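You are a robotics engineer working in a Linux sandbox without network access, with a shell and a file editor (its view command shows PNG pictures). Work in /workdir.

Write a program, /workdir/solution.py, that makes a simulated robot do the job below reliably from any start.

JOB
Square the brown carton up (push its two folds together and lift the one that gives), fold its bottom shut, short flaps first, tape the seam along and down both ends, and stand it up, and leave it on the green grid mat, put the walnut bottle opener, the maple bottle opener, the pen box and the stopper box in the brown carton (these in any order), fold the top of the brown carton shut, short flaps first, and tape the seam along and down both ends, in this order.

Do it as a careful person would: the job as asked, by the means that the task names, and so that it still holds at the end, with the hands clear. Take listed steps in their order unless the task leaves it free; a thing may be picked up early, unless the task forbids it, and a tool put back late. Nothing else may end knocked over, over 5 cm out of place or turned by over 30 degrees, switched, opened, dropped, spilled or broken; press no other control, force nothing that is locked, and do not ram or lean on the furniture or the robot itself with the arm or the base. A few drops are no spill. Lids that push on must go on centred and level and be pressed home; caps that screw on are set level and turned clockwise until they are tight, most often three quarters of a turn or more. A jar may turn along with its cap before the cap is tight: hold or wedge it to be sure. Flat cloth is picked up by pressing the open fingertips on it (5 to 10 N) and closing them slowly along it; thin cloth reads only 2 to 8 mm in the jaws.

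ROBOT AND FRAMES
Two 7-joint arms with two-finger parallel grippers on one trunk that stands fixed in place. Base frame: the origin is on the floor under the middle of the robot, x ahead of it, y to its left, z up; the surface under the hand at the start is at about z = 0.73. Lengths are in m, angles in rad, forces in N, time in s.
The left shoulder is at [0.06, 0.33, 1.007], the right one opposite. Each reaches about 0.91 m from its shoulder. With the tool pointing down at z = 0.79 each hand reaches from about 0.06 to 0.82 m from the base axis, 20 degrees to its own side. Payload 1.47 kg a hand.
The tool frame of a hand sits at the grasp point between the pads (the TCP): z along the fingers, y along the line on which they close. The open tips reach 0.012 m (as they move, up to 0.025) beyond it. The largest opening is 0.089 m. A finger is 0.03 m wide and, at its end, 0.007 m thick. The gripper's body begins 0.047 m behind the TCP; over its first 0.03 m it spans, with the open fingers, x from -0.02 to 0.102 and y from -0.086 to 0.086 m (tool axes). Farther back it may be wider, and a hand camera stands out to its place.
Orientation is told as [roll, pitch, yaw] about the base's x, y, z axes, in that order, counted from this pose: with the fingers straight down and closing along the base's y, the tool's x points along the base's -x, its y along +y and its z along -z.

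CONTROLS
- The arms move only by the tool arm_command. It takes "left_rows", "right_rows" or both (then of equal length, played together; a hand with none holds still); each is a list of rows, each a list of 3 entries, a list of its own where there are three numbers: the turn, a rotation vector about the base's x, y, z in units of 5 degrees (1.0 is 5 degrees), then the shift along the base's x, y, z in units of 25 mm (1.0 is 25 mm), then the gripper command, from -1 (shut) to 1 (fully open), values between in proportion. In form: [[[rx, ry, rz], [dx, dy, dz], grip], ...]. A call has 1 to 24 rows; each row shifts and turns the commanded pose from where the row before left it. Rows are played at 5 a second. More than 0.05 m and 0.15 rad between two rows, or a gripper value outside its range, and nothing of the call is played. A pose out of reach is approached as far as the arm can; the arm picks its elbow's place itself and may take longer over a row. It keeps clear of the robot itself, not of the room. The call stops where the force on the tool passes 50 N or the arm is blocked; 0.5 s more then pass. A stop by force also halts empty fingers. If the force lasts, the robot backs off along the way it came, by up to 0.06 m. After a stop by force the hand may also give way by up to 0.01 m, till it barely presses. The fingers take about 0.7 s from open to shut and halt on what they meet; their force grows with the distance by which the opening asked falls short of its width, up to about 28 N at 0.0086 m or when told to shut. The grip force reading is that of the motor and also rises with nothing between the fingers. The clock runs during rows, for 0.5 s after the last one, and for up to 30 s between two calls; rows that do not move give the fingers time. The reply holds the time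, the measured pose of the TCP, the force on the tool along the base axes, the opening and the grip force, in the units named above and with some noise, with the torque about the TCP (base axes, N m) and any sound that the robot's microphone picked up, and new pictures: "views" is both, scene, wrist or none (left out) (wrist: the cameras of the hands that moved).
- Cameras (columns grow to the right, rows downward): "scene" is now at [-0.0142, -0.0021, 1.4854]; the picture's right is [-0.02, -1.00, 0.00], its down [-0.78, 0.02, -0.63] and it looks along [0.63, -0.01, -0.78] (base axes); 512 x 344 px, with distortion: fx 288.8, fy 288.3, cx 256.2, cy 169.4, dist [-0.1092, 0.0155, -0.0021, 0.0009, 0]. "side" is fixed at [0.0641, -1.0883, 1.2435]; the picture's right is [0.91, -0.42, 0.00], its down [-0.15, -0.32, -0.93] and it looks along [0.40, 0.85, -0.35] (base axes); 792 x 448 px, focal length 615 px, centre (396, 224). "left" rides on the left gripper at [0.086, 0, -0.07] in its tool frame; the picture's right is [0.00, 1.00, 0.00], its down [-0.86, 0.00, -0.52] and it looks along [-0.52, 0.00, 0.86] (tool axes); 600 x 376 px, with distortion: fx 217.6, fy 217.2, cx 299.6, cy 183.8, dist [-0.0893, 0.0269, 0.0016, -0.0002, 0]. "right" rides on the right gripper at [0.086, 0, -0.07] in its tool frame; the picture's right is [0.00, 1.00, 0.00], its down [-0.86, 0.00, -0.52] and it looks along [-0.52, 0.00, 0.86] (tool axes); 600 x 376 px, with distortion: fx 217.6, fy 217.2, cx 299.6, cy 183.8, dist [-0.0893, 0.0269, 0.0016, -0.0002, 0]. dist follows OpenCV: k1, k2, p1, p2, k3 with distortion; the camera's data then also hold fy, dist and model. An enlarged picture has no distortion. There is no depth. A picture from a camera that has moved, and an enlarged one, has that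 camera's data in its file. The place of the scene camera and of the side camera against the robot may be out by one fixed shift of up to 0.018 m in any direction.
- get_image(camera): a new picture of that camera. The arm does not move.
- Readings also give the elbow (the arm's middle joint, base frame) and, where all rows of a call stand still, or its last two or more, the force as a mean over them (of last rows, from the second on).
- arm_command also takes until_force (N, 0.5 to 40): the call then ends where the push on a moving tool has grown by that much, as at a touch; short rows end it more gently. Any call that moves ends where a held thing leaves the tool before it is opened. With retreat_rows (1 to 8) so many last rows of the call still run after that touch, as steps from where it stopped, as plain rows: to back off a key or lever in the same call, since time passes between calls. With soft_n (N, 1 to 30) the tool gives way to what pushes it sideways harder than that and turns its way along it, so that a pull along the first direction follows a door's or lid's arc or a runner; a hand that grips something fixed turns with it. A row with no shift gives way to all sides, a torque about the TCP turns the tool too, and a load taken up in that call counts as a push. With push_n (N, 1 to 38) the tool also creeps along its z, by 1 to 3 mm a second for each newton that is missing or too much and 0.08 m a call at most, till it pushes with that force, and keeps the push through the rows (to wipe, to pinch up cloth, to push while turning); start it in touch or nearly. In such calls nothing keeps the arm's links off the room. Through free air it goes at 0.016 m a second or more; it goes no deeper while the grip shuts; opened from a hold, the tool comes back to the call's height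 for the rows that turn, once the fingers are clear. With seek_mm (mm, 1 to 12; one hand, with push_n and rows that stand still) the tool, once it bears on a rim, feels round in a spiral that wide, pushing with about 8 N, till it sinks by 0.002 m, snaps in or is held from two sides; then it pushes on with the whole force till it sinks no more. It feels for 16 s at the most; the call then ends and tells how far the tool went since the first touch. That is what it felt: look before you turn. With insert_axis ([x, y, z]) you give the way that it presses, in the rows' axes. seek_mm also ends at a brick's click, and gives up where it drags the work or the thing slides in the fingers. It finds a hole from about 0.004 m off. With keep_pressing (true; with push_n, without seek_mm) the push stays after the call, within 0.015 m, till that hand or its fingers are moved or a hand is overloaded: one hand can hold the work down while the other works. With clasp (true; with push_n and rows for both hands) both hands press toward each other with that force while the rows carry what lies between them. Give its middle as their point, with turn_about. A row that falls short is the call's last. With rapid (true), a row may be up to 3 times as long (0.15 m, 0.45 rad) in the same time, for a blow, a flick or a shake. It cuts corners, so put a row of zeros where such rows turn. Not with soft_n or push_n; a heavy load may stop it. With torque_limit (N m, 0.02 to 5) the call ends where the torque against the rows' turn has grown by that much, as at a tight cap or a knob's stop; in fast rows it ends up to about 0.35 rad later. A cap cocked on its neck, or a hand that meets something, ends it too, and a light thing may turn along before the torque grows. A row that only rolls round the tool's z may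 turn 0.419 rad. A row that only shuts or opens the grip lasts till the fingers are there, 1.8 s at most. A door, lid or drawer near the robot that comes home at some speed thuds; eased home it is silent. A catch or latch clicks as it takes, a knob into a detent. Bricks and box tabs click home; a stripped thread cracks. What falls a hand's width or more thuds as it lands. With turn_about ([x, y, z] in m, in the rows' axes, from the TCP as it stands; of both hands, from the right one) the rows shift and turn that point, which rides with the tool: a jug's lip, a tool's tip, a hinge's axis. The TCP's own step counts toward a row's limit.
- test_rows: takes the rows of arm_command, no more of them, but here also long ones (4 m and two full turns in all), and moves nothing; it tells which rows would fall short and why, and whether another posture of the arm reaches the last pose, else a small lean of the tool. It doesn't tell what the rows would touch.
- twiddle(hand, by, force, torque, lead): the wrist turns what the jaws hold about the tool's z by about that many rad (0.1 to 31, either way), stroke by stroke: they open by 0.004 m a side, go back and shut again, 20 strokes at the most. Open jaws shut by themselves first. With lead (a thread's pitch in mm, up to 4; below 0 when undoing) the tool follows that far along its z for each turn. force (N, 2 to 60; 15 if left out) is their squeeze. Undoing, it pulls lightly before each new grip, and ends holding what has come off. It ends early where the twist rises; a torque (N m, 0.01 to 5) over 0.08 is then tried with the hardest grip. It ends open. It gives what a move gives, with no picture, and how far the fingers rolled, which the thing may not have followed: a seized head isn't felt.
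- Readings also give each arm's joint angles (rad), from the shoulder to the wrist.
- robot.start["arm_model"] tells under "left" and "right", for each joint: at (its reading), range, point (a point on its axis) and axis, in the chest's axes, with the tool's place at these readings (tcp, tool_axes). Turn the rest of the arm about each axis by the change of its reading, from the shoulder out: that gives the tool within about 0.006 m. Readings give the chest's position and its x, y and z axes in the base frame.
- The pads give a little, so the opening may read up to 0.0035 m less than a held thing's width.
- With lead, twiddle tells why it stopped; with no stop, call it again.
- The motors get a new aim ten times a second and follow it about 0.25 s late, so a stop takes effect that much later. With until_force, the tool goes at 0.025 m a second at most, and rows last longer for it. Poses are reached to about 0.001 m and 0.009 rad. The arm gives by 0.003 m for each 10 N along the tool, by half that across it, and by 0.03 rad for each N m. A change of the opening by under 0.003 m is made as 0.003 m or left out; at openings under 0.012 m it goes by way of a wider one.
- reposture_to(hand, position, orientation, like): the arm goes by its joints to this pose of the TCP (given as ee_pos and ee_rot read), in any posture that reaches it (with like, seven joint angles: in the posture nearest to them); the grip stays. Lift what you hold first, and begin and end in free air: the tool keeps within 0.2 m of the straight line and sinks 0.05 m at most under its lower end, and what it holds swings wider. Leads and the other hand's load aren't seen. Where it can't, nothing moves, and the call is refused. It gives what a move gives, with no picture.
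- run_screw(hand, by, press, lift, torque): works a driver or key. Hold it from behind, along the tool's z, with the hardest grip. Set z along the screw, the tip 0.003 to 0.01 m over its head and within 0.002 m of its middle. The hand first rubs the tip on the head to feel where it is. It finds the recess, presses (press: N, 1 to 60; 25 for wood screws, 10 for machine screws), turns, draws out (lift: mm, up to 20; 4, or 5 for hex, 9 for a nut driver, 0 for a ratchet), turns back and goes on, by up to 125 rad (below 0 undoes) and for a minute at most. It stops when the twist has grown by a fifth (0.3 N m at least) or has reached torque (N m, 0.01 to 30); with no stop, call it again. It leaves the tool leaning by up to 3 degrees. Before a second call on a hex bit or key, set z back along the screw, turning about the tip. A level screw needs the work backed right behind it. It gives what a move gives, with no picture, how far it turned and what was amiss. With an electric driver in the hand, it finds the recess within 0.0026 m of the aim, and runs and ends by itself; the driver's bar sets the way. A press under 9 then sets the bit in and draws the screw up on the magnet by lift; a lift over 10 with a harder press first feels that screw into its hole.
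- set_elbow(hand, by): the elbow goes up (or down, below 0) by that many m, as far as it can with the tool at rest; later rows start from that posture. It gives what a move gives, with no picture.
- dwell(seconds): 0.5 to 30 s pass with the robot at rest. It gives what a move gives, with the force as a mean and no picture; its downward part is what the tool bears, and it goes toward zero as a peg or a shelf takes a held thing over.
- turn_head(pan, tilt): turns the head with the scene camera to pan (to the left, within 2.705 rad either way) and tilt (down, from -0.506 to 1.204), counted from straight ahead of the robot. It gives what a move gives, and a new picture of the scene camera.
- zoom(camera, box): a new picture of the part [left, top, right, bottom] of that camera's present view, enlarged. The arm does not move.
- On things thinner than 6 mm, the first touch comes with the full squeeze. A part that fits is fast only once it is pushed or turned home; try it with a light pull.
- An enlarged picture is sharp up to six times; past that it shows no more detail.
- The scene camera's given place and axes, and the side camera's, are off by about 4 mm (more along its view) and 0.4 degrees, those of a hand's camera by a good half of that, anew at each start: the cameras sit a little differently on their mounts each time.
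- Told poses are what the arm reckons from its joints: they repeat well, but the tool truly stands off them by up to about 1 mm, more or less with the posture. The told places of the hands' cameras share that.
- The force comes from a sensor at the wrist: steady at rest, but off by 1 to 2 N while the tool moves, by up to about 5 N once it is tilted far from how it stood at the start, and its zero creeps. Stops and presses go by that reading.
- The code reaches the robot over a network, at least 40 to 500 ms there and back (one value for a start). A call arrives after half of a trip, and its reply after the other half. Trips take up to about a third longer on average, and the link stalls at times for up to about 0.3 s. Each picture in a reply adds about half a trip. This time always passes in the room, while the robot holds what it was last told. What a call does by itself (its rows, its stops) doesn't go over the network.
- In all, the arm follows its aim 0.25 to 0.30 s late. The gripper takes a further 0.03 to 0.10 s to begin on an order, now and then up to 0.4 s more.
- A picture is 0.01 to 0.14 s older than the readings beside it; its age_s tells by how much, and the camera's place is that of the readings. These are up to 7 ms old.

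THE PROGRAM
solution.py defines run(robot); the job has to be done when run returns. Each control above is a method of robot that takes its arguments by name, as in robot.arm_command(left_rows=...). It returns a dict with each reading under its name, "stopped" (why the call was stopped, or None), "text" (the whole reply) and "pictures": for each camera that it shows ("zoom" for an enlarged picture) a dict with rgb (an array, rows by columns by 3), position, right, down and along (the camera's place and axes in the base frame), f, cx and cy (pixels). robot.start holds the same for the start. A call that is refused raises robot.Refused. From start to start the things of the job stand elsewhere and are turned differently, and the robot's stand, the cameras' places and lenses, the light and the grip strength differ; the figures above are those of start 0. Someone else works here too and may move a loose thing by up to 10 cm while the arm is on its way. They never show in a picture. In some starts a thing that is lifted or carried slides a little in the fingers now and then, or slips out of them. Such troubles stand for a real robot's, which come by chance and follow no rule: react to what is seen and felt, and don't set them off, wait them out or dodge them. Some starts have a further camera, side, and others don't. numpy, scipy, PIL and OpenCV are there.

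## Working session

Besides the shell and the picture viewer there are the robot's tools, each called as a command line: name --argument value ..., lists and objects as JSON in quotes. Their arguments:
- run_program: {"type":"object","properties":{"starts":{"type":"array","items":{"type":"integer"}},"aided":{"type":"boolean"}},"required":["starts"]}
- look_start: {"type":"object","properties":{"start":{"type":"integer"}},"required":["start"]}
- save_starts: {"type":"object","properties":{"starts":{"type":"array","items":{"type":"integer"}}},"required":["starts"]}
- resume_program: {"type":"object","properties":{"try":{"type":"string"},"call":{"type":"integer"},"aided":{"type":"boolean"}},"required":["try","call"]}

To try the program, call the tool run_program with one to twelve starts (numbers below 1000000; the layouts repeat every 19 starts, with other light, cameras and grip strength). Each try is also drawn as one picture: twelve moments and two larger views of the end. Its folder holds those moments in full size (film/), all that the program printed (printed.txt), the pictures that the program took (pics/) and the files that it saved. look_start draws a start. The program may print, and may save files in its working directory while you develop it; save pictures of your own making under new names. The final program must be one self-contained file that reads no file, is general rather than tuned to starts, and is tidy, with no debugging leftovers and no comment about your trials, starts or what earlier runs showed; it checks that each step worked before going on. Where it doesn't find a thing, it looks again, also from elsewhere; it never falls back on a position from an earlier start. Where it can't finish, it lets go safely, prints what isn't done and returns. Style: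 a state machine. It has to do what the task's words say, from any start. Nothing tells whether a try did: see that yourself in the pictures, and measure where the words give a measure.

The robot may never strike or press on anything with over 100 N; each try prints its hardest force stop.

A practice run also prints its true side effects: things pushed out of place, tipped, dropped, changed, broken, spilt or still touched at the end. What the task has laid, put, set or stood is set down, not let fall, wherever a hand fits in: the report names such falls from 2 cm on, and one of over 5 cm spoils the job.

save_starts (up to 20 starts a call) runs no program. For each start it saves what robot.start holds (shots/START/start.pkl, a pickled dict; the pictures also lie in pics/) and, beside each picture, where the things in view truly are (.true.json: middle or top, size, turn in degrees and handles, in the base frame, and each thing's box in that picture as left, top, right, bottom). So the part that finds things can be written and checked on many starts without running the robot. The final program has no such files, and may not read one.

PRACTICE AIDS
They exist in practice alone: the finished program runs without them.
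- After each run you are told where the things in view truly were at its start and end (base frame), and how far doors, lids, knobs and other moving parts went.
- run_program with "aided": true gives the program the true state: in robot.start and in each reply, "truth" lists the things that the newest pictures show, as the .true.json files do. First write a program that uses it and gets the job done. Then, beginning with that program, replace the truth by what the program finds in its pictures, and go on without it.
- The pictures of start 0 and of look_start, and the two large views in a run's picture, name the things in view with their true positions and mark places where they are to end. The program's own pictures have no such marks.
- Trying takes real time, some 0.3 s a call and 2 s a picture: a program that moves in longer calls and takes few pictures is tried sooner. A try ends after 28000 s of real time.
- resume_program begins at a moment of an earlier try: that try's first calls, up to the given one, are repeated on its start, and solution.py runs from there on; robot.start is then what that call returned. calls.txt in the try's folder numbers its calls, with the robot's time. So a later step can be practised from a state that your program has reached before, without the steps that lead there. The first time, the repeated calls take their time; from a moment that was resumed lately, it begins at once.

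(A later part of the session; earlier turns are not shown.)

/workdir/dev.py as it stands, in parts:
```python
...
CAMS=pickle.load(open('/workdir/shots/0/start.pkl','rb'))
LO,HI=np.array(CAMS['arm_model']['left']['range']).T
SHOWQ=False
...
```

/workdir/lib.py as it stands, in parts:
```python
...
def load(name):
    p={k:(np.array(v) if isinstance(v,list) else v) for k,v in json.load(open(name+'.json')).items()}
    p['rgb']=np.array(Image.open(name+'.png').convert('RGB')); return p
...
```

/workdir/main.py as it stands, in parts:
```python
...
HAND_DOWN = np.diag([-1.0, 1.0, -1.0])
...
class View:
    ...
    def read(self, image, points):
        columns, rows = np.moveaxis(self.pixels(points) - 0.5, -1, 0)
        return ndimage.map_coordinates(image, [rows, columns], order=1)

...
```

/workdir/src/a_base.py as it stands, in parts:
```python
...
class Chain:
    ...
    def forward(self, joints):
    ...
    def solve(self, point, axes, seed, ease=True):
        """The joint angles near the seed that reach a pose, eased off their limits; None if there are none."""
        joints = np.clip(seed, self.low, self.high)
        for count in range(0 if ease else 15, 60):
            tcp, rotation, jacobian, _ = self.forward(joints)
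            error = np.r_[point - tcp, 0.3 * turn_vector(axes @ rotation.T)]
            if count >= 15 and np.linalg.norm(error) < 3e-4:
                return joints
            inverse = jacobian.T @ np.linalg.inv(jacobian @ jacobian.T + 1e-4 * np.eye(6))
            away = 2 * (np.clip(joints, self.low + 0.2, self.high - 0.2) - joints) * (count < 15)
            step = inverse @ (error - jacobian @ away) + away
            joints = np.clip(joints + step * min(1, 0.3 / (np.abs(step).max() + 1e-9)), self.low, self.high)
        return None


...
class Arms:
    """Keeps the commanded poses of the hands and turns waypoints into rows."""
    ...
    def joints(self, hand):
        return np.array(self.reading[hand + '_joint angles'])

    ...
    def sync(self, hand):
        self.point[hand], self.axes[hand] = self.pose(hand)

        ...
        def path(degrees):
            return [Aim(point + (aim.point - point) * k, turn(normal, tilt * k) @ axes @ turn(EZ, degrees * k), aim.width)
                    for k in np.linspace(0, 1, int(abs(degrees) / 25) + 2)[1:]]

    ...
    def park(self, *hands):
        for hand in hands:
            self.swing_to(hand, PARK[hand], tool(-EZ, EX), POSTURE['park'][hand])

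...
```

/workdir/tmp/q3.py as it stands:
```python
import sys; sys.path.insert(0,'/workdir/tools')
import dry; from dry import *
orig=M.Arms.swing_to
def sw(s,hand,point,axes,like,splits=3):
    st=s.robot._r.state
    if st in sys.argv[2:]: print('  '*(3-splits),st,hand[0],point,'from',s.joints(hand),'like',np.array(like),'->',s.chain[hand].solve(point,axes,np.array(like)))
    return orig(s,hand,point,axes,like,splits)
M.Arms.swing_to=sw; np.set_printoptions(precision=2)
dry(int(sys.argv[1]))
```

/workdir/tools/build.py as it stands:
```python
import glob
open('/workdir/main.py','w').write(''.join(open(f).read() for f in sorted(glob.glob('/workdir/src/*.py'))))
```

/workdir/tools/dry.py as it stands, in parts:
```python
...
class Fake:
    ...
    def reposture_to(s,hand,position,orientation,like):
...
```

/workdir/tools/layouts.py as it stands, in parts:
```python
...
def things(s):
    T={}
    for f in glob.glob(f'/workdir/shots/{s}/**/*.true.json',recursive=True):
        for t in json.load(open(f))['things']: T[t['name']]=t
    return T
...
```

```bash
cd /workdir && python3 - <<'E'
import re
p='src/a_base.py'; s=open(p).read()
old="""            inverse = jacobian.T @ np.linalg.inv(jacobian @ jacobian.T + 1e-4 * np.eye(6))
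            away = 2 * (np.clip(joints, self.low + 0.2, self.high - 0.2) - joints) * (count < 15)
"""
new="""            away = 2 * (np.clip(joints, self.low + 0.2, self.high - 0.2) - joints) * (count < 15)
            if ease and count >= 15:
                jacobian = jacobian * (np.abs(joints - np.clip(joints, self.low + 0.03, self.high - 0.03)) == 0)
            inverse = jacobian.T @ np.linalg.inv(jacobian @ jacobian.T + 1e-4 * np.eye(6))
"""
assert old in s
s=s.replace(old,new); open(p,'w').write(s)
E
python3 tools/build.py; python3 tmp/q3.py 7 take_gun put_gun; python3 -c "
import json; print(json.load(open('tools/guns.json')))"
```

```text
 take_gun r [ 0.6  -0.44  0.92] from [-0.24  0.23 -0.14  1.52  0.31  1.61 -0.66] like [-0.3  0.3  0.   1.8  0.   0.9  2.5] -> [ 0.53  0.42 -0.85  1.78  0.35  1.1   3.  ]
 take_gun r [ 0.62 -0.55  1.1 ] from [ 0.31  0.44 -0.9   1.55  0.35  1.33  2.82] like [-0.4   0.26 -0.08  2.35  0.   -1.03  0.75] -> [-0.32  0.22 -0.03  2.39  0.06 -1.04  0.68]
   take_gun r [ 0.66 -0.63  1.04] from [ 0.31  0.44 -0.9   1.55  0.35  1.33  2.82] like [ 0.01  0.22 -0.47  1.98  0.2   0.15  1.75] -> [ 0.01  0.22 -0.47  1.98  0.2   0.15  1.75]
   take_gun r [ 0.62 -0.55  1.1 ] from [ 0.01  0.22 -0.48  1.98  0.2   0.15  1.75] like [-0.32  0.22 -0.03  2.39  0.06 -1.04  0.68] -> [-0.32  0.22 -0.03  2.39  0.06 -1.04  0.68]
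 put_gun r [ 0.6  -0.44  0.98] from [-0.14  0.23 -0.23  2.39  0.05 -1.04  0.73] like [-0.3  0.3  0.   1.8  0.   0.9  2.5] -> [ 0.51  0.35 -0.84  1.67  0.27  1.24  3.05]
 take_gun r [ 0.6  -0.44  0.92] from [-0.13  0.24 -0.27  1.51  0.34  1.62 -0.68] like [-0.3  0.3  0.   1.8  0.   0.9  2.5] -> [ 0.53  0.42 -0.85  1.78  0.35  1.1   3.  ]
 take_gun r [ 0.62 -0.55  1.1 ] from [ 0.31  0.44 -0.9   1.55  0.35  1.33  2.82] like [-0.4   0.26 -0.08  2.35  0.   -1.03  0.75] -> [-0.32  0.22 -0.03  2.39  0.06 -1.04  0.68]
   take_gun r [ 0.66 -0.63  1.04] from [ 0.31  0.44 -0.9   1.55  0.35  1.33  2.82] like [ 0.01  0.22 -0.47  1.98  0.2   0.15  1.75] -> [ 0.01  0.22 -0.47  1.98  0.2   0.15  1.75]
   take_gun r [ 0.62 -0.55  1.1 ] from [ 0.01  0.22 -0.48  1.98  0.2   0.15  1.75] like [-0.32  0.22 -0.03  2.39  0.06 -1.04  0.68] -> [-0.32  0.22 -0.03  2.39  0.06 -1.04  0.68]
 put_gun r [ 0.6  -0.44  0.98] from [-0.2   0.22 -0.16  2.39  0.05 -1.04  0.71] like [-0.3  0.3  0.   1.8  0.   0.9  2.5] -> [ 0.51  0.35 -0.84  1.67  0.27  1.24  3.05]
7 [ 0.6  -0.15] 38 ['drag'] 
{'0': [0.721, -0.486, 0.759, 3], '1': [0.61, -0.558, 0.759, 12], '2': [0.666, -0.568, 0.759, 6], '3': [0.589, -0.379, 0.759, 5], '4': [0.564, -0.368, 0.759, 6], '5': [0.564, -0.524, 0.759, 5], '6': [0.538, -0.479, 0.759, -4], '7': [0.654, -0.438, 0.759, -17], '8': [0.659, -0.416, 0.759, 9], '9': [0.56, -0.558, 0.759, 0], '10': [0.511, -0.366, 0.759, 5], '11': [0.565, -0.372, 0.759, 5], '12': [0.564, -0.578, 0.759, 5], '13': [0.609, -0.431, 0.759, 9], '14': [0.569, -0.492, 0.759, 30], '15': [0.612, -0.518, 0.759, 5], '16': [0.56, -0.5, 0.759, -15], '17': [0.558, -0.524, 0.759, 5], '18': [0.654, -0.501, 0.759, 0]}
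```

run_program --starts '[26,29]' --aided true

```text
start 26: the program ran to its end; ended at 269 s after 120 calls; force stops 0; side effects: tape gun is still touched; picture: runs/048_start26/film.png
truly, at the start (base frame, m): brown carton middle [0.656, -0.108, 0.732], turned -74.0 degrees; green grid mat top [0.638, -0.11, 0.73], turned -90.0 degrees; walnut bottle opener middle [0.553, 0.14, 0.741], turned -100.0 degrees; brown carton inside top [0.616, -0.119, 0.808], turned -74.0 degrees; maple bottle opener middle [0.493, 0.262, 0.741], turned -4.0 degrees; pen box middle [0.696, 0.325, 0.743], turned -122.0 degrees; stopper box middle [0.732, 0.174, 0.749], turned -133.0 degrees; brown carton left bottom flap middle [0.567, -0.097, 0.738], turned to 0.0 degrees (shut 90.0, open 0.0); brown carton front bottom flap middle [0.573, -0.132, 0.732], turned to 0.0 degrees (shut 90.0, open 0.0); brown carton left wall middle [0.646, -0.074, 0.738], turned to 2.0 degrees (shut 90.0, open 0.0); brown carton back bottom flap middle [0.615, -0.276, 0.741], turned to 0.0 degrees (shut 90.0, open 0.0); brown carton right bottom flap middle [0.629, -0.308, 0.734], turned to -0.0 degrees (shut 90.0, open 0.0); brown carton back wall middle [0.698, -0.251, 0.741], turned to 178.0 degrees (shut 90.0, open 0.0); brown carton left top flap middle [0.726, -0.051, 0.738], turned to 0.0 degrees (shut 90.0, open 0.0); brown carton front top flap middle [0.739, -0.083, 0.732], turned to 0.0 degrees (shut 90.0, open 0.0)
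truly, at the end (base frame, m): brown carton middle [0.508, -0.171, 0.854], turned -78.0 degrees; green grid mat top [0.638, -0.11, 0.73], turned -90.0 degrees; walnut bottle opener middle [0.553, 0.14, 0.741], turned -100.0 degrees; brown carton inside top [0.583, -0.155, 0.896], turned -78.0 degrees; maple bottle opener middle [0.493, 0.262, 0.741], turned -4.0 degrees; pen box middle [0.696, 0.325, 0.743], turned -122.0 degrees; stopper box middle [0.732, 0.174, 0.749], turned -133.0 degrees; red tape gun middle [0.556, -0.03, 1.047], turned -77.0 degrees; brown carton left bottom flap middle [0.568, -0.083, 0.898], turned to 90.0 degrees (shut 90.0, open 0.0); brown carton left wall middle [0.56, -0.046, 0.854], turned to 89.8 degrees (shut 90.0, open 0.0); brown carton front bottom flap middle [0.546, -0.163, 0.902], turned to 90.3 degrees (shut 90.0, open 0.0); brown carton back bottom flap middle [0.621, -0.147, 0.902], turned to 90.2 degrees (shut 90.0, open 0.0); brown carton back wall middle [0.659, -0.139, 0.854], turned to 90.2 degrees (shut 90.0, open 0.0); brown carton left top flap middle [0.559, -0.045, 0.772], turned to -1.2 degrees (shut 90.0, open 0.0); brown carton right bottom flap middle [0.599, -0.227, 0.898], turned to 90.0 degrees (shut 90.0, open 0.0); brown carton front top flap middle [0.508, -0.171, 0.768], turned to 0.0 degrees (shut 90.0, open 0.0)
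truly, parts that move: brown carton left bottom flap turns from 90 (shut) to 0 (open) degrees: 0 at the start, -0.7 to 91.1 on the way, 90 at the end; brown carton front bottom flap turns from 90 (shut) to 0 (open) degrees: 0 at the start, 0 to 90.3 on the way, 90.3 at the end; brown carton left wall turns from 90 (shut) to 0 (open) degrees: 2 at the start, 2 to 135 on the way, 89.8 at the end; brown carton back bottom flap turns from 90 (shut) to 0 (open) degrees: 0 at the start, -13.9 to 90.3 on the way, 90.2 at the end; brown carton right bottom flap turns from 90 (shut) to 0 (open) degrees: -0 at the start, -0.6 to 91.7 on the way, 90 at the end; brown carton back wall turns from 90 (shut) to 0 (open) degrees: 178 at the start, 45 to 178 on the way, 90.2 at the end; brown carton left top flap turns from 90 (shut) to 0 (open) degrees: 0 at the start, -1.4 to 0 on the way, -1.2 at the end; brown carton front top flap turns from 90 (shut) to 0 (open) degrees: 0 at the start, -0.1 to 1.2 on the way, 0 at the end
0:survey 18:make_room 28:make_room 29:square 49:upend 59:overfold 68:short_flaps 77:long_flaps 85:shut 90:take_gun 102:first_end 115:seam !! seam: the right hand fell short by 0.098 m
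real 246

start 29: the program ran to its end; ended at 149 s after 82 calls; force stops 0; side effects: none; picture: runs/048_start29/film.png
truly, at the start (base frame, m): brown carton middle [0.488, 0.015, 0.732], turned -90.0 degrees; green grid mat top [0.488, -0.06, 0.73], turned -90.0 degrees; walnut bottle opener middle [0.431, 0.193, 0.741], turned 74.0 degrees; brown carton inside top [0.446, 0.015, 0.808], turned -90.0 degrees; maple bottle opener middle [0.408, 0.33, 0.741], turned 25.0 degrees; pen box middle [0.553, 0.255, 0.743], turned -180.0 degrees; stopper box middle [0.658, 0.238, 0.749], turned -25.0 degrees; brown carton back wall middle [0.488, -0.135, 0.741], turned to 178.0 degrees (shut 90.0, open 0.0); brown carton back top flap middle [0.574, -0.135, 0.741], turned to 0.0 degrees (shut 90.0, open 0.0); brown carton front top flap middle [0.574, 0.015, 0.732], turned to 0.0 degrees (shut 90.0, open 0.0); brown carton left wall middle [0.488, 0.05, 0.738], turned to 2.0 degrees (shut 90.0, open 0.0); brown carton left top flap middle [0.57, 0.05, 0.738], turned to 0.0 degrees (shut 90.0, open 0.0); brown carton back bottom flap middle [0.402, -0.135, 0.741], turned to 0.0 degrees (shut 90.0, open 0.0); brown carton front bottom flap middle [0.402, 0.015, 0.732], turned to 0.0 degrees (shut 90.0, open 0.0); brown carton left bottom flap middle [0.406, 0.05, 0.738], turned to 0.0 degrees (shut 90.0, open 0.0); carton leaflet middle [0.837, -0.08, 0.863], turned -90.0 degrees
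truly, at the end (base frame, m): brown carton middle [0.505, -0.06, 0.732], turned -90.0 degrees; green grid mat top [0.488, -0.06, 0.73], turned -90.0 degrees; walnut bottle opener middle [0.431, 0.193, 0.741], turned 74.0 degrees; brown carton inside top [0.463, -0.06, 0.808], turned -90.0 degrees; maple bottle opener middle [0.408, 0.33, 0.741], turned 25.0 degrees; pen box middle [0.553, 0.255, 0.743], turned -180.0 degrees; stopper box middle [0.658, 0.238, 0.749], turned -25.0 degrees; brown carton back bottom flap middle [0.419, -0.142, 0.861], turned to 0.0 degrees (shut 90.0, open 0.0); brown carton left bottom flap middle [0.422, 0.011, 0.797], turned to 0.0 degrees (shut 90.0, open 0.0); brown carton back wall middle [0.505, -0.142, 0.861], turned to 123.5 degrees (shut 90.0, open 0.0); brown carton left wall middle [0.505, 0.011, 0.797], turned to 56.5 degrees (shut 90.0, open 0.0); brown carton front bottom flap middle [0.418, -0.06, 0.732], turned to 0.0 degrees (shut 90.0, open 0.0); brown carton back top flap middle [0.591, -0.142, 0.861], turned to 0.1 degrees (shut 90.0, open 0.0); brown carton left top flap middle [0.587, 0.011, 0.797], turned to 0.0 degrees (shut 90.0, open 0.0); brown carton right bottom flap middle [0.422, -0.212, 0.795], turned to 0.0 degrees (shut 90.0, open 0.0); brown carton right wall middle [0.505, -0.213, 0.795], turned to 56.5 degrees (shut 90.0, open 0.0)
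truly, parts that move: brown carton back wall turns from 90 (shut) to 0 (open) degrees: 178 at the start, 60.4 to 178 on the way, 123.5 at the end; brown carton back top flap turns from 90 (shut) to 0 (open) degrees: 0 at the start, 0 to 0.1 on the way, 0.1 at the end; brown carton front top flap turns from 90 (shut) to 0 (open) degrees: 0 at the start, 0 to 0.2 on the way, 0.2 at the end; brown carton left wall turns from 90 (shut) to 0 (open) degrees: 2 at the start, 2 to 119.6 on the way, 56.5 at the end; brown carton left top flap turns from 90 (shut) to 0 (open) degrees: 0 at the start, 0 to 0 on the way, 0 at the end; brown carton back bottom flap turns from 90 (shut) to 0 (open) degrees: 0 at the start, 0 to 0 on the way, 0 at the end; brown carton front bottom flap turns from 90 (shut) to 0 (open) degrees: 0 at the start, 0 to 0.1 on the way, 0 at the end; brown carton left bottom flap turns from 90 (shut) to 0 (open) degrees: 0 at the start, 0 to 0 on the way, 0 at the end
0:survey 18:make_room 29:make_room 30:square 50:upend !! upend: a change of posture was refused: it found no way there; nothing moved
55:review 59:upend !! upend: a change of posture was refused: it found no way there; nothing moved
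64:review 68:upend !! upend: a change of posture was refused: it found no way there; nothing moved
73:review 77:upend !! upend: a change of posture was refused: it found no way there; nothing moved
real 132
```

```bash
cd /workdir && D=runs/048_start26 tools/lg take_gun; D=runs/048_start29 tools/lg square | sed -n '18,42p'; grep -h 'see\|cal' runs/048_start2?/log.txt | cut -c1-200
```

```text
== take_gun
91 take_gun:1126 t203 l14N R[0.548 -0.439 1.049] F[-0.1 -0.2 -0.4] w30 bb90 fb90 lb90 lw89 rb90 c[0.508, -0.172, 0.854] y-78.0 t90
92 take_gun:1127 t208 l14N R[0.597 -0.439 0.924] F[0.0 0.0 -0.3] w30 !J7=3.01 q[0.5 0.4 -0.8 1.8 0.3 1.1 3.0] e[0.21 -0.29 1.26] bb90 fb90 lb90 lw89 rb90 c[0.509, -0.171, 0.854] y-78.0 t90
   see tape gun right 1 q0.66 [] err [ 0.5 -3. ] 0.7 sh90
94 take_gun:1129 t211 l14N R[0.593 -0.441 0.823] F[-0.4 0.1 -0.4] w50 !J7=2.93 
95 take_gun:1130 t214 l14N R[0.594 -0.44 0.764] F[0.0 0.1 -0.4] w50 !J7=2.87 
96 take_gun:1131 t216 l13N R[0.593 -0.44 0.764] F[-0.3 0.1 1.3] w22 !J7=2.86 
97 take_gun:1132 t218 l14N R[0.594 -0.44 0.864] F[0.0 0.1 -4.5] w22 !J7=2.96  [tape in [-54, 17, 5]]
98 take_gun:1134 t219 l14N R[0.579 -0.559 0.999] F[-0.2 0.1 -4.5] w22 
99 take_gun:1135 t222 l14N R[0.661 -0.63 1.041] F[0.7 0.6 -3.9] w22 q[-0.0 0.2 -0.5 2.0 0.2 0.1 1.7] e[0.17 -0.35 1.28] 
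100 reposture_to REFUSED it found no way there; nothing moved
101 take_gun:1135 t223 l13N R[0.66 -0.611 1.091] F[0.9 0.9 -3.8] w22 q[-0.2 0.2 -0.2 2.2 0.2 -0.5 1.2] e[0.16 -0.36 1.28] 
102 take_gun:1135 t228 l14N R[0.62 -0.558 1.1] F[0.7 0.5 -3.6] w22 q[1.7 -1.2 -1.4 2.3 0.3 -1.3 -0.7] e[0.15 -0.59 1.11] 
== first_end
103 first_end:1141 t230 l14N R[0.646 -0.458 1.002] F[0.2 -0.1 -3.4] w22 
104 first_end:1142 t232 l14N R[0.641 -0.436 0.994] F[0.5 0.1 -3.7] w22 
105 first_end:1144 t233 l14N R[0.64 -0.432 0.994] F[0.6 0.3 -3.5] w22 
106 first_end:1144 t234 l14N R[0.638 -0.428 0.994] F[0.6 0.3 -3.7] w22 
107 first_end:1144 t235 l14N R[0.638 -0.424 0.994] F[1.0 -1.2 -3.5] w22 
108 first_end:1144 t237 l14N R[0.637 -0.423 0.994] F[1.3 -3.8 -3.1] w22  heard: rip
109 first_end:1146 t242 l14N R[0.624 -0.362 1.092] F[0.7 0.1 -3.7] w22  heard: rip
110 first_end:1146 t248 l14N R[0.6 -0.253 1.118] F[0.6 0.2 -3.8] w22 
111 first_end:1146 t249 l14N R[0.597 -0.248 1.118] F[0.5 0.1 -3.6] w22 
112 first_end:1149 t250 l14N R[0.598 -0.248 1.116] F[0.7 0.3 -3.5] w22 
113 first_end:1149 t251 l14N R[0.598 -0.248 1.115] F[0.6 0.0 -3.1] w22 
114 first_end:1149 t253 l14N R[0.598 -0.248 1.114] F[0.8 -0.1 2.4] w22  heard: rip
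115 first_end:1151 t255 l13N R[0.586 -0.196 1.114] F[0.9 -0.8 3.9] w22  heard: rip, rip
== seam
116 seam:1156 t257 L[0.567 -0.077 0.944] F[1.5 -0.5 -0.1] w40 r4N bb90 fb90 lb90 lw89 rb90 c[0.508, -0.171, 0.854] y-78.0 t90
117 seam:1157 t261 L[0.551 0.33 1.201] F[0.2 -0.1 0.1] w45 r4N 
118 seam:1161 t267 R[0.548 -0.025 1.086] F[0.6 -0.2 2.2] w22 !J1=3.00  heard: rip, rip, rip, rip
119 seam:1161 t269 R[0.539 0.02 1.07] F[0.4 0.1 0.7] w22 !J1=3.06  right hand out of reach, approached as far as the arm can: row 8 (row 8: joint 1, 6 at its end (1 is at the shoulder); short by 0.009 m and 0.017 rad) he
!! seam: the right hand fell short by 0.098 m
47 square:978 t84 R[0.508 -0.242 0.904] F[-0.2 -0.1 0.2] w51 lw56 c[0.505, -0.06, 0.732] y-90.0 t0
48 square:979 t87 L[0.507 0.1 0.778] F[-0.1 -0.2 -0.1] w50 
49 square:980 t89 L[0.457 0.22 1.029] F[0.2 -0.2 0.0] w50 R[0.508 -0.342 1.054] F[0.1 0.1 0.1] w51 
50 square:982 t92 R[0.359 -0.561 1.121] F[0.3 0.0 0.3] w51 q[0.0 -0.4 -0.5 1.9 -0.2 1.6 -0.5] e[-0.01 -0.36 1.3] 
== upend
   see opened carton scene 1 q0.98 [56] err [0.7 1.4] -0.1 sh56
52 upend:998 t95 L[0.441 0.101 0.996] F[0.0 0.0 0.3] w50 q[-0.4 -1.0 1.3 2.7 0.4 0.2 -0.1] e[-0.13 0.18 1.18] 
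53 upend:998 t99 L[0.321 0.053 1.087] F[0.3 -0.5 0.2] w50 !J4=2.98 q[0.6 -1.0 0.4 3.0 -2.5 0.6 1.6] e[-0.13 0.44 1.21] 
54 reposture_to REFUSED it found no way there; nothing moved
!! upend: a change of posture was refused: it found no way there; nothing moved
== review
56 back_off:819 t102 L[0.321 0.053 1.087] F[0.3 -0.5 0.2] w70 !J4=2.98 R[0.36 -0.56 1.121] F[0.4 0.0 0.1] w70 
57 back_off:824 t105 L[0.36 0.52 1.12] F[0.0 0.0 0.0] w70 q[-0.4 -0.4 -0.1 2.0 -0.0 1.5 -0.5] e[-0.0 0.31 1.3] 
58 back_off:824 t106 R[0.36 -0.56 1.121] F[0.2 -0.2 0.3] w70 q[0.0 -0.4 -0.5 1.9 -0.2 1.6 -0.5] e[-0.01 -0.36 1.3] 
   see carton scene 1 q0.98 [56, 0] err [0.8 1.5] -0.1 sh56
== upend
   see opened carton scene 1 q0.98 [56] err [0.8 1.6] -0.1 sh56
61 upend:998 t112 L[0.507 0.18 1.034] F[0.0 -0.3 0.1] w70 q[-0.6 -0.7 1.0 2.5 0.1 0.4 -1.1] e[-0.05 0.2 1.25] 
62 upend:998 t116 L[0.321 0.031 1.122] F[0.2 -0.3 0.1] w70 !J4=2.92 q[0.5 -1.0 0.5 2.9 -2.6 0.6 1.1] e[-0.14 0.41 1.21] 
63 reposture_to REFUSED it found no way there; nothing moved
!! upend: a change of posture was refused: it found no way there; nothing moved
== review
65 back_off:819 t118 L[0.321 0.031 1.122] F[0.2 -0.2 0.1] w89 !J4=2.92 R[0.36 -0.56 1.121] F[0.2 -0.3 0.1] w88 
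66 back_off:824 t122 L[0.36 0.52 1.12] F[0.1 -0.1 -0.1] w89 q[-0.4 -0.4 -0.1 2.0 -0.0 1.6 -0.5] e[-0.0 0.31 1.3] 
67 back_off:824 t123 R[0.36 -0.56 1.121] F[0.3 0.1 0.3] w88 q[0.0 -0.4 -0.5 1.9 -0.2 1.6 -0.5] e[-0.01 -0.36 1.3] 
   cal [ 0.8 -0.9] 0.13 {'s': [3.8, 10.2, -8.6, 1.6, -4.7, -2.8], 'l': [-1.1, -1.5, -0.3, 0.2, 4.9, -5.2], 'r': [-4.1, 0.3, 3.0, -4.0, 3.7, 3.4]}
   see maple bottle opener scene 1 q0.93 [] err [-1.  -1.1] -0.2 sh90
   see stopper box scene 1 q1.00 [] err [ 1.3 -0.5] -0.7 sh90
   see walnut bottle opener scene 1 q0.88 [] err [ 0.3 -1.3] 0.2 sh90
   see pen box scene 1 q1.00 [] err [ 0.1 -0.5] 0.5 sh90
   see tape gun scene 1 q0.61 [] err [ 3.7 -2.3] 0.6 sh90
   see flat carton scene 1 q0.99 [] err [ 2.7 -1. ] 0.4 sh2
   see flat carton scene 1 q0.97 [] err [ 2.4 -1.4] 0.5 sh2
   see flat carton left 1 q0.98 [] err [ 0.4 -4.3] 0.5 sh2
   see opened carton scene 1 q0.81 [57] err [ 0.4 -1.3] 0.0 sh57
   see standing carton scene 1 q0.86 [58, 0, 0, -2, 0] err [ 2.1 -1.4] 0.6 sh58
   see standing carton scene 1 q0.95 [91, 0, 0, -3, -1] err [ 2.1 -0.7] -0.1 sh90
   see standing carton scene 1 q0.93 [90, 34, 57, 32, 51] err [ 1.2 -0.7] 0.1 sh90
   see tape gun right 1 q0.66 [] err [ 0.5 -3. ] 0.7 sh90
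   cal [-0.1  1.4] -0.09 {'s': [1.3, -3.3, 6.4, 5.5, 6.4, -2.0], 'l': [1.2, 0.4, 2.2, -1.2, -2.2, 1.9], 'r': [0.8, 0.0, -2.2, -2.8, -3.2, -1.7]}
   see maple bottle opener scene 1 q0.75 [] err [-0.9  0.5] 0.6 sh90
   see stopper box scene 1 q1.00 [] err [1.3 1.4] 1.0 sh90
   see walnut bottle opener scene 1 q0.84 [] err [-0.   1.3] 0.1 sh90
   see pen box scene 1 q1.00 [] err [0.9 1.6] -0.3 sh90
   see tape gun scene 1 q0.78 [] err [0.2 1.2] 0.1 sh90
   see flat carton scene 1 q0.99 [] err [1.  1.1] -0.1 sh2
   see flat carton scene 1 q1.00 [] err [1.3 1.6] -0.5 sh2
   see flat carton left 1 q0.88 [] err [ 0.2 -1.6] -0.4 sh2
   see opened carton scene 1 q0.98 [56] err [0.7 1.4] -0.1 sh56
   see carton scene 1 q0.98 [56, 0] err [0.8 1.5] -0.1 sh56
   see opened carton scene 1 q0.98 [56] err [0.8 1.6] -0.1 sh56
   see carton scene 1 q0.99 [56, 0] err [0.8 1.4] -0.1 sh56
   see opened carton scene 1 q0.98 [56] err [0.8 1.6] -0.1 sh56
   see carton scene 1 q0.97 [56, 0] err [0.8 1.4] -0.1 sh56
   see opened carton scene 1 q0.99 [56] err [0.8 1.6] -0.1 sh56
```

```bash
cd /workdir; cat > solution.py <<'E'
import sys; sys.path.insert(0,'/workdir')
from dev import *
np.set_printoptions(precision=2)
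def run(robot):
    A=Arms(robot); A.park('left','right')
    def to(h,q,say=True):
        q=np.array(q,float); p,R=A.chain[h].forward(q)[:2]
        try:
            A.reading=robot.reposture_to(hand=h,position=p.tolist(),orientation=Rotation.from_matrix(R@HAND_DOWN).as_euler('xyz').tolist(),like=q.tolist()); A.sync(h)
            d=np.abs(A.joints(h)-q).max(); r='ok' if d<0.1 else 'OTHER '+str(A.joints(h))
        except robot.Refused as e: r='REFUSED '+str(e)[:30]
        if say or r!='ok': print(h[0],q,p,r)
        return r=='ok'
    base=[-0.3,0.22,-0.03,2.3,0.06,0.2,0.7]
    for j7 in (0.7,0.0,-0.7,1.5):
        for j6 in (-0.6,-0.8,-1.04,-1.3):
            to('right',base[:6]+[j7],False)
            if not to('right',[-0.32,0.22,-0.03,2.39,0.06,j6,j7]): break
    to('right',base,False)
    to('right',[-0.32,0.5,-0.03,2.39,0.06,-1.04,0.7])
    to('right',base,False)
    to('right',[-0.32,0.3,-0.03,2.1,0.06,-1.04,0.7])
E
```

```text
(no output)
```

run_program --starts '[26]'

```text
start 26: the program ran to its end; ended at 83 s after 38 calls; force stops 0; side effects: none; picture: runs/049_start26/film.png
truly, at the start (base frame, m): brown carton middle [0.656, -0.108, 0.732], turned -74.0 degrees; green grid mat top [0.638, -0.11, 0.73], turned -90.0 degrees; walnut bottle opener middle [0.553, 0.14, 0.741], turned -100.0 degrees; brown carton inside top [0.616, -0.119, 0.808], turned -74.0 degrees; maple bottle opener middle [0.493, 0.262, 0.741], turned -4.0 degrees; pen box middle [0.696, 0.325, 0.743], turned -122.0 degrees; stopper box middle [0.732, 0.174, 0.749], turned -133.0 degrees; brown carton left bottom flap middle [0.567, -0.097, 0.738], turned to 0.0 degrees (shut 90.0, open 0.0); brown carton front bottom flap middle [0.573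, -0.132, 0.732], turned to 0.0 degrees (shut 90.0, open 0.0); brown carton left wall middle [0.646, -0.074, 0.738], turned to 2.0 degrees (shut 90.0, open 0.0); brown carton back bottom flap middle [0.615, -0.276, 0.741], turned to 0.0 degrees (shut 90.0, open 0.0); brown carton right bottom flap middle [0.629, -0.308, 0.734], turned to -0.0 degrees (shut 90.0, open 0.0); brown carton back wall middle [0.698, -0.251, 0.741], turned to 178.0 degrees (shut 90.0, open 0.0); brown carton left top flap middle [0.726, -0.051, 0.738], turned to 0.0 degrees (shut 90.0, open 0.0); brown carton front top flap middle [0.739, -0.083, 0.732], turned to 0.0 degrees (shut 90.0, open 0.0)
truly, at the end (base frame, m): brown carton middle [0.656, -0.108, 0.732], turned -74.0 degrees; green grid mat top [0.638, -0.11, 0.73], turned -90.0 degrees; walnut bottle opener middle [0.553, 0.14, 0.741], turned -100.0 degrees; brown carton inside top [0.616, -0.119, 0.808], turned -74.0 degrees; maple bottle opener middle [0.493, 0.262, 0.741], turned -4.0 degrees; pen box middle [0.696, 0.325, 0.743], turned -122.0 degrees; stopper box middle [0.732, 0.174, 0.749], turned -133.0 degrees
truly, parts that move: brown carton left bottom flap turns from 90 (shut) to 0 (open) degrees: 0 at the start, 0 to 0 on the way, 0 at the end; brown carton front bottom flap turns from 90 (shut) to 0 (open) degrees: 0 at the start, 0 to 0 on the way, 0 at the end; brown carton left wall turns from 90 (shut) to 0 (open) degrees: 2 at the start, 2 to 2 on the way, 2 at the end; brown carton back bottom flap turns from 90 (shut) to 0 (open) degrees: 0 at the start, 0 to 0 on the way, 0 at the end; brown carton right bottom flap turns from 90 (shut) to 0 (open) degrees: -0 at the start, -0 to -0 on the way, -0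 at the end; brown carton back wall turns from 90 (shut) to 0 (open) degrees: 178 at the start, 178 to 178 on the way, 178 at the end; brown carton left top flap turns from 90 (shut) to 0 (open) degrees: 0 at the start, 0 to 0 on the way, 0 at the end; brown carton front top flap turns from 90 (shut) to 0 (open) degrees: 0 at the start, 0 to 0 on the way, 0 at the end
r [-0.32  0.22 -0.03  2.39  0.06 -0.6   0.7 ] [ 0.63 -0.55  0.99] ok
r [-0.32  0.22 -0.03  2.39  0.06 -0.8   0.7 ] [ 0.63 -0.55  1.04] ok
r [-0.32  0.22 -0.03  2.39  0.06 -1.04  0.7 ] [ 0.62 -0.55  1.1 ] ok
r [-0.32  0.22 -0.03  2.39  0.06 -1.3   0.7 ] [ 0.59 -0.54  1.16] ok
r [-0.32  0.22 -0.03  2.39  0.06 -0.6   0.  ] [ 0.63 -0.55  0.99] ok
r [-0.32  0.22 -0.03  2.39  0.06 -0.8   0.  ] [ 0.63 -0.55  1.04] ok
r [-0.32  0.22 -0.03  2.39  0.06 -1.04  0.  ] [ 0.62 -0.55  1.1 ] ok
r [-0.32  0.22 -0.03  2.39  0.06 -1.3   0.  ] [ 0.59 -0.54  1.16] ok
r [-0.32  0.22 -0.03  2.39  0.06 -0.6  -0.7 ] [ 0.63 -0.55  0.99] ok
r [-0.32  0.22 -0.03  2.39  0.06 -0.8  -0.7 ] [ 0.63 -0.55  1.04] ok
r [-0.32  0.22 -0.03  2.39  0.06 -1.04 -0.7 ] [ 0.62 -0.55  1.1 ] ok
r [-0.32  0.22 -0.03  2.39  0.06 -1.3  -0.7 ] [ 0.59 -0.54  1.16] ok
r [-0.32  0.22 -0.03  2.39  0.06 -0.6   1.5 ] [ 0.63 -0.55  0.99] ok
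r [-0.32  0.22 -0.03  2.39  0.06 -0.8   1.5 ] [ 0.63 -0.55  1.04] ok
r [-0.32  0.22 -0.03  2.39  0.06 -1.04  1.5 ] [ 0.62 -0.55  1.1 ] ok
r [-0.32  0.22 -0.03  2.39  0.06 -1.3   1.5 ] [ 0.59 -0.54  1.16] ok
r [-0.32  0.5  -0.03  2.39  0.06 -1.04  0.7 ] [ 0.62 -0.55  0.93] ok
r [-0.32  0.3  -0.03  2.1   0.06 -1.04  0.7 ] [ 0.67 -0.56  1.2 ] ok
```

```bash
cd /workdir; cat > solution.py <<'E'
import sys; sys.path.insert(0,'/workdir')
from dev import *
np.set_printoptions(precision=2)
def run(robot):
    robot.start['arm_model']=pickle.load(open('/workdir/runs/048_start26/m090_take_gun.pkl','rb'))['start']['arm_model']
    A=Arms(robot)
    def to(h,q,say=True):
        q=np.array(q,float); p,R=A.chain[h].forward(q)[:2]
        try:
            A.reading=robot.reposture_to(hand=h,position=p.tolist(),orientation=Rotation.from_matrix(R@HAND_DOWN).as_euler('xyz').tolist(),like=q.tolist()); A.sync(h)
            d=np.abs(A.joints(h)-q).max(); r='ok' if d<0.1 else 'OTHER '+str(A.joints(h))
        except robot.Refused as e: r='REFUSED '+str(e)[:30]
        if say or r!='ok': print(h[0],q,p,r)
        return r=='ok'
    base=[0.01,0.22,-0.47,1.98,0.2,0.15,1.75]
    for goal in ([-0.32,0.22,-0.03,2.39,0.06,-1.04,0.68],[-0.32,0.22,-0.03,2.39,0.06,-0.8,0.68],[-0.32,0.22,-0.03,2.39,0.06,-0.6,0.68],[-0.32,0.22,-0.03,2.2,0.06,-1.04,0.68],[-0.32,0.22,-0.03,2.39,0.06,-1.04,1.2],[-0.32,0.22,-0.03,2.39,0.06,-1.04,0.3],[-0.32,0.3,-0.03,2.39,0.06,-1.04,0.68],[-0.4,0.26,-0.08,2.35,0,-1.03,0.75]):
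        to('right',goal); to('right',base,False)
E
```

```text
(no output)
```

resume_program --try "048_start26" --call 99 --aided true

```text
start 26: the program ran to its end; ended at 272 s after 16 calls; force stops 0; side effects: carton back bottom is still touched; carton front bottom is still touched; tape gun is still touched; picture: runs/050_start26/film.png
truly, at the start (base frame, m): brown carton middle [0.656, -0.108, 0.732], turned -74.0 degrees; green grid mat top [0.638, -0.11, 0.73], turned -90.0 degrees; walnut bottle opener middle [0.553, 0.14, 0.741], turned -100.0 degrees; brown carton inside top [0.616, -0.119, 0.808], turned -74.0 degrees; maple bottle opener middle [0.493, 0.262, 0.741], turned -4.0 degrees; pen box middle [0.696, 0.325, 0.743], turned -122.0 degrees; stopper box middle [0.732, 0.174, 0.749], turned -133.0 degrees; brown carton left bottom flap middle [0.567, -0.097, 0.738], turned to 0.0 degrees (shut 90.0, open 0.0); brown carton front bottom flap middle [0.573, -0.132, 0.732], turned to 0.0 degrees (shut 90.0, open 0.0); brown carton left wall middle [0.646, -0.074, 0.738], turned to 2.0 degrees (shut 90.0, open 0.0); brown carton back bottom flap middle [0.615, -0.276, 0.741], turned to 0.0 degrees (shut 90.0, open 0.0); brown carton right bottom flap middle [0.629, -0.308, 0.734], turned to -0.0 degrees (shut 90.0, open 0.0); brown carton back wall middle [0.698, -0.251, 0.741], turned to 178.0 degrees (shut 90.0, open 0.0); brown carton left top flap middle [0.726, -0.051, 0.738], turned to 0.0 degrees (shut 90.0, open 0.0); brown carton front top flap middle [0.739, -0.083, 0.732], turned to 0.0 degrees (shut 90.0, open 0.0)
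truly, at the end (base frame, m): brown carton middle [0.509, -0.171, 0.854], turned -78.0 degrees; green grid mat top [0.638, -0.11, 0.73], turned -90.0 degrees; walnut bottle opener middle [0.553, 0.14, 0.741], turned -100.0 degrees; brown carton inside top [0.584, -0.155, 0.896], turned -78.0 degrees; maple bottle opener middle [0.493, 0.262, 0.741], turned -4.0 degrees; pen box middle [0.696, 0.325, 0.743], turned -122.0 degrees; stopper box middle [0.732, 0.174, 0.749], turned -133.0 degrees; brown carton left bottom flap middle [0.569, -0.083, 0.898], turned to 90.0 degrees (shut 90.0, open 0.0); red tape gun middle [0.687, -0.575, 1.033], turned 50.0 degrees; brown carton left wall middle [0.561, -0.046, 0.854], turned to 89.8 degrees (shut 90.0, open 0.0); brown carton back bottom flap middle [0.622, -0.147, 0.902], turned to 90.3 degrees (shut 90.0, open 0.0); brown carton front bottom flap middle [0.547, -0.163, 0.902], turned to 90.3 degrees (shut 90.0, open 0.0); brown carton back wall middle [0.66, -0.139, 0.854], turned to 90.2 degrees (shut 90.0, open 0.0); brown carton right bottom flap middle [0.6, -0.227, 0.898], turned to 90.0 degrees (shut 90.0, open 0.0); brown carton left top flap middle [0.561, -0.045, 0.771], turned to -1.2 degrees (shut 90.0, open 0.0); brown carton back top flap middle [0.658, -0.139, 0.768], turned to 1.9 degrees (shut 90.0, open 0.0)
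truly, parts that move: brown carton left bottom flap turns from 90 (shut) to 0 (open) degrees: 0 at the start, -0.7 to 91.1 on the way, 90 at the end; brown carton front bottom flap turns from 90 (shut) to 0 (open) degrees: 0 at the start, 0 to 90.3 on the way, 90.3 at the end; brown carton left wall turns from 90 (shut) to 0 (open) degrees: 2 at the start, 2 to 135 on the way, 89.8 at the end; brown carton back bottom flap turns from 90 (shut) to 0 (open) degrees: 0 at the start, -13.9 to 90.3 on the way, 90.3 at the end; brown carton right bottom flap turns from 90 (shut) to 0 (open) degrees: -0 at the start, -0.6 to 91.7 on the way, 90 at the end; brown carton back wall turns from 90 (shut) to 0 (open) degrees: 178 at the start, 45 to 178 on the way, 90.2 at the end; brown carton left top flap turns from 90 (shut) to 0 (open) degrees: 0 at the start, -1.4 to 0 on the way, -1.2 at the end; brown carton front top flap turns from 90 (shut) to 0 (open) degrees: 0 at the start, -0.1 to 3.8 on the way, -0.1 at the end
r [-0.32  0.22 -0.03  2.39  0.06 -1.04  0.68] [ 0.62 -0.55  1.1 ] REFUSED it found no way there; nothing
r [-0.32  0.22 -0.03  2.39  0.06 -0.8   0.68] [ 0.63 -0.55  1.04] ok
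r [-0.32  0.22 -0.03  2.39  0.06 -0.6   0.68] [ 0.63 -0.55  0.99] ok
r [-0.32  0.22 -0.03  2.2   0.06 -1.04  0.68] [ 0.64 -0.56  1.2 ] OTHER [ 1.72 -0.71 -1.69  2.17  0.18 -1.11 -0.14]
r [-0.32  0.22 -0.03  2.39  0.06 -1.04  1.2 ] [ 0.62 -0.55  1.1 ] OTHER [-1.47  1.07  1.61  2.33  0.29 -1.23 -0.02]
r [-0.32  0.22 -0.03  2.39  0.06 -1.04  0.3 ] [ 0.62 -0.55  1.1 ] OTHER [-1.45  1.26  1.72  2.31  0.29 -1.28 -1.13]
r [-0.32  0.3  -0.03  2.39  0.06 -1.04  0.68] [ 0.63 -0.55  1.05] OTHER [ 0.74  1.   -1.49  2.36 -0.24 -1.12  1.81]
r [-0.4   0.26 -0.08  2.35  0.   -1.03  0.75] [ 0.61 -0.61  1.1 ] OTHER [-1.57  1.02  1.56  2.3   0.26 -1.16 -0.44]
```

```bash
cd /workdir; cat tools/layouts.py | head -30; python3 - <<'E'
import sys; sys.path.insert(0,'/workdir/tools')
from layouts import things
import numpy as np
for n in range(19):
    T=things(n); m=T['green grid mat']['top']; 
    o=[k for k in T if not k.startswith('brown') and k not in('green grid mat','walnut bottle opener','maple bottle opener','pen box','stopper box','red tape gun')]
    print(n,m[:2],[(k,T[k].get('centre',T[k].get('top')),T[k]['size'],T[k]['yaw']) for k in o])
E
```

```text
import sys; sys.path.insert(0,'/workdir')
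from lib import *
import glob,pickle
def things(s):
    T={}
    for f in glob.glob(f'/workdir/shots/{s}/**/*.true.json',recursive=True):
        for t in json.load(open(f))['things']: T[t['name']]=t
    return T
if __name__=='__main__':
    T=things(0)
    for n,t in T.items():
        if 'carton ' not in n: print(n,{k:v for k,v in t.items() if k not in('name','box')})
    S=330; ims=[]
    for s in range(19):
        T=things(s); im=np.full((330,400,3),255,np.uint8)
        px=lambda p:(int(170-p[1]*S),int(320-(p[0]-0.1)*S))
        def rect(c,yaw,a,b,col,off=(0,0)):
            R=Rz(yaw)[:2,:2]; P=[np.array(c[:2])+R@(A(i*a/2,j*b/2)+off) for i,j in((1,1),(1,-1),(-1,-1),(-1,1))]
            cv2.polylines(im,[np.array([px(p) for p in P])],True,col,1)
        m=T['green grid mat']; rect(m['top'],0,0.3,0.45,(0,150,0))
        c=T['brown carton']; rect(c['centre'],c['yaw']+90,0.244,0.37,(0,100,200),A(0,-0.075))
        for n,t in T.items():
            if 'gun' in n: rect(t['centre'],t['yaw'],0.306,0.126,(0,0,255)); rect(t['centre'],t['yaw'],0.13,0.02,(0,0,255),A(-0.088,-0.017))
            elif any(k in n for k in('opener','pen box','stopper box')) and 'goal' not in n: rect(t['centre'],t['yaw'],t['size'][0],t['size'][1],(255,0,0) if 'stopper' not in n else (0,0,120))
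        cv2.circle(im,px(A(0.06,0.33)),int(0.7*S),(200,200,200),1)
        cv2.putText(im,str(s),(5,20),0,0.7,(0,0,0),2); ims.append(im[30:300]); cv2.putText(ims[-1],str(s),(5,20),0,0.7,(0,0,0),2)
        print(s,np.round(m['top'],3),np.round(c['centre'],3),c['yaw'],[n for n in T if 'gun' in n])
    ims.append(ims[0]*0)
    cv2.imwrite('/workdir/tmp/lay.png',np.vstack([np.hstack(ims[i:i+4]) for i in range(0,20,4)]))
0 [0.588, -0.16] []
1 [0.538, -0.21] []
2 [0.638, -0.26] []
3 [0.538, -0.11] []
4 [0.538, -0.06] []
5 [0.538, -0.21] []
6 [0.538, -0.21] []
7 [0.638, -0.11] []
8 [0.588, -0.16] []
9 [0.538, -0.26] []
10 [0.488, -0.06] []
11 [0.538, -0.06] []
12 [0.538, -0.26] []
13 [0.588, -0.11] []
14 [0.538, -0.21] []
15 [0.588, -0.21] []
16 [0.538, -0.16] []
17 [0.538, -0.21] []
18 [0.638, -0.16] []
```

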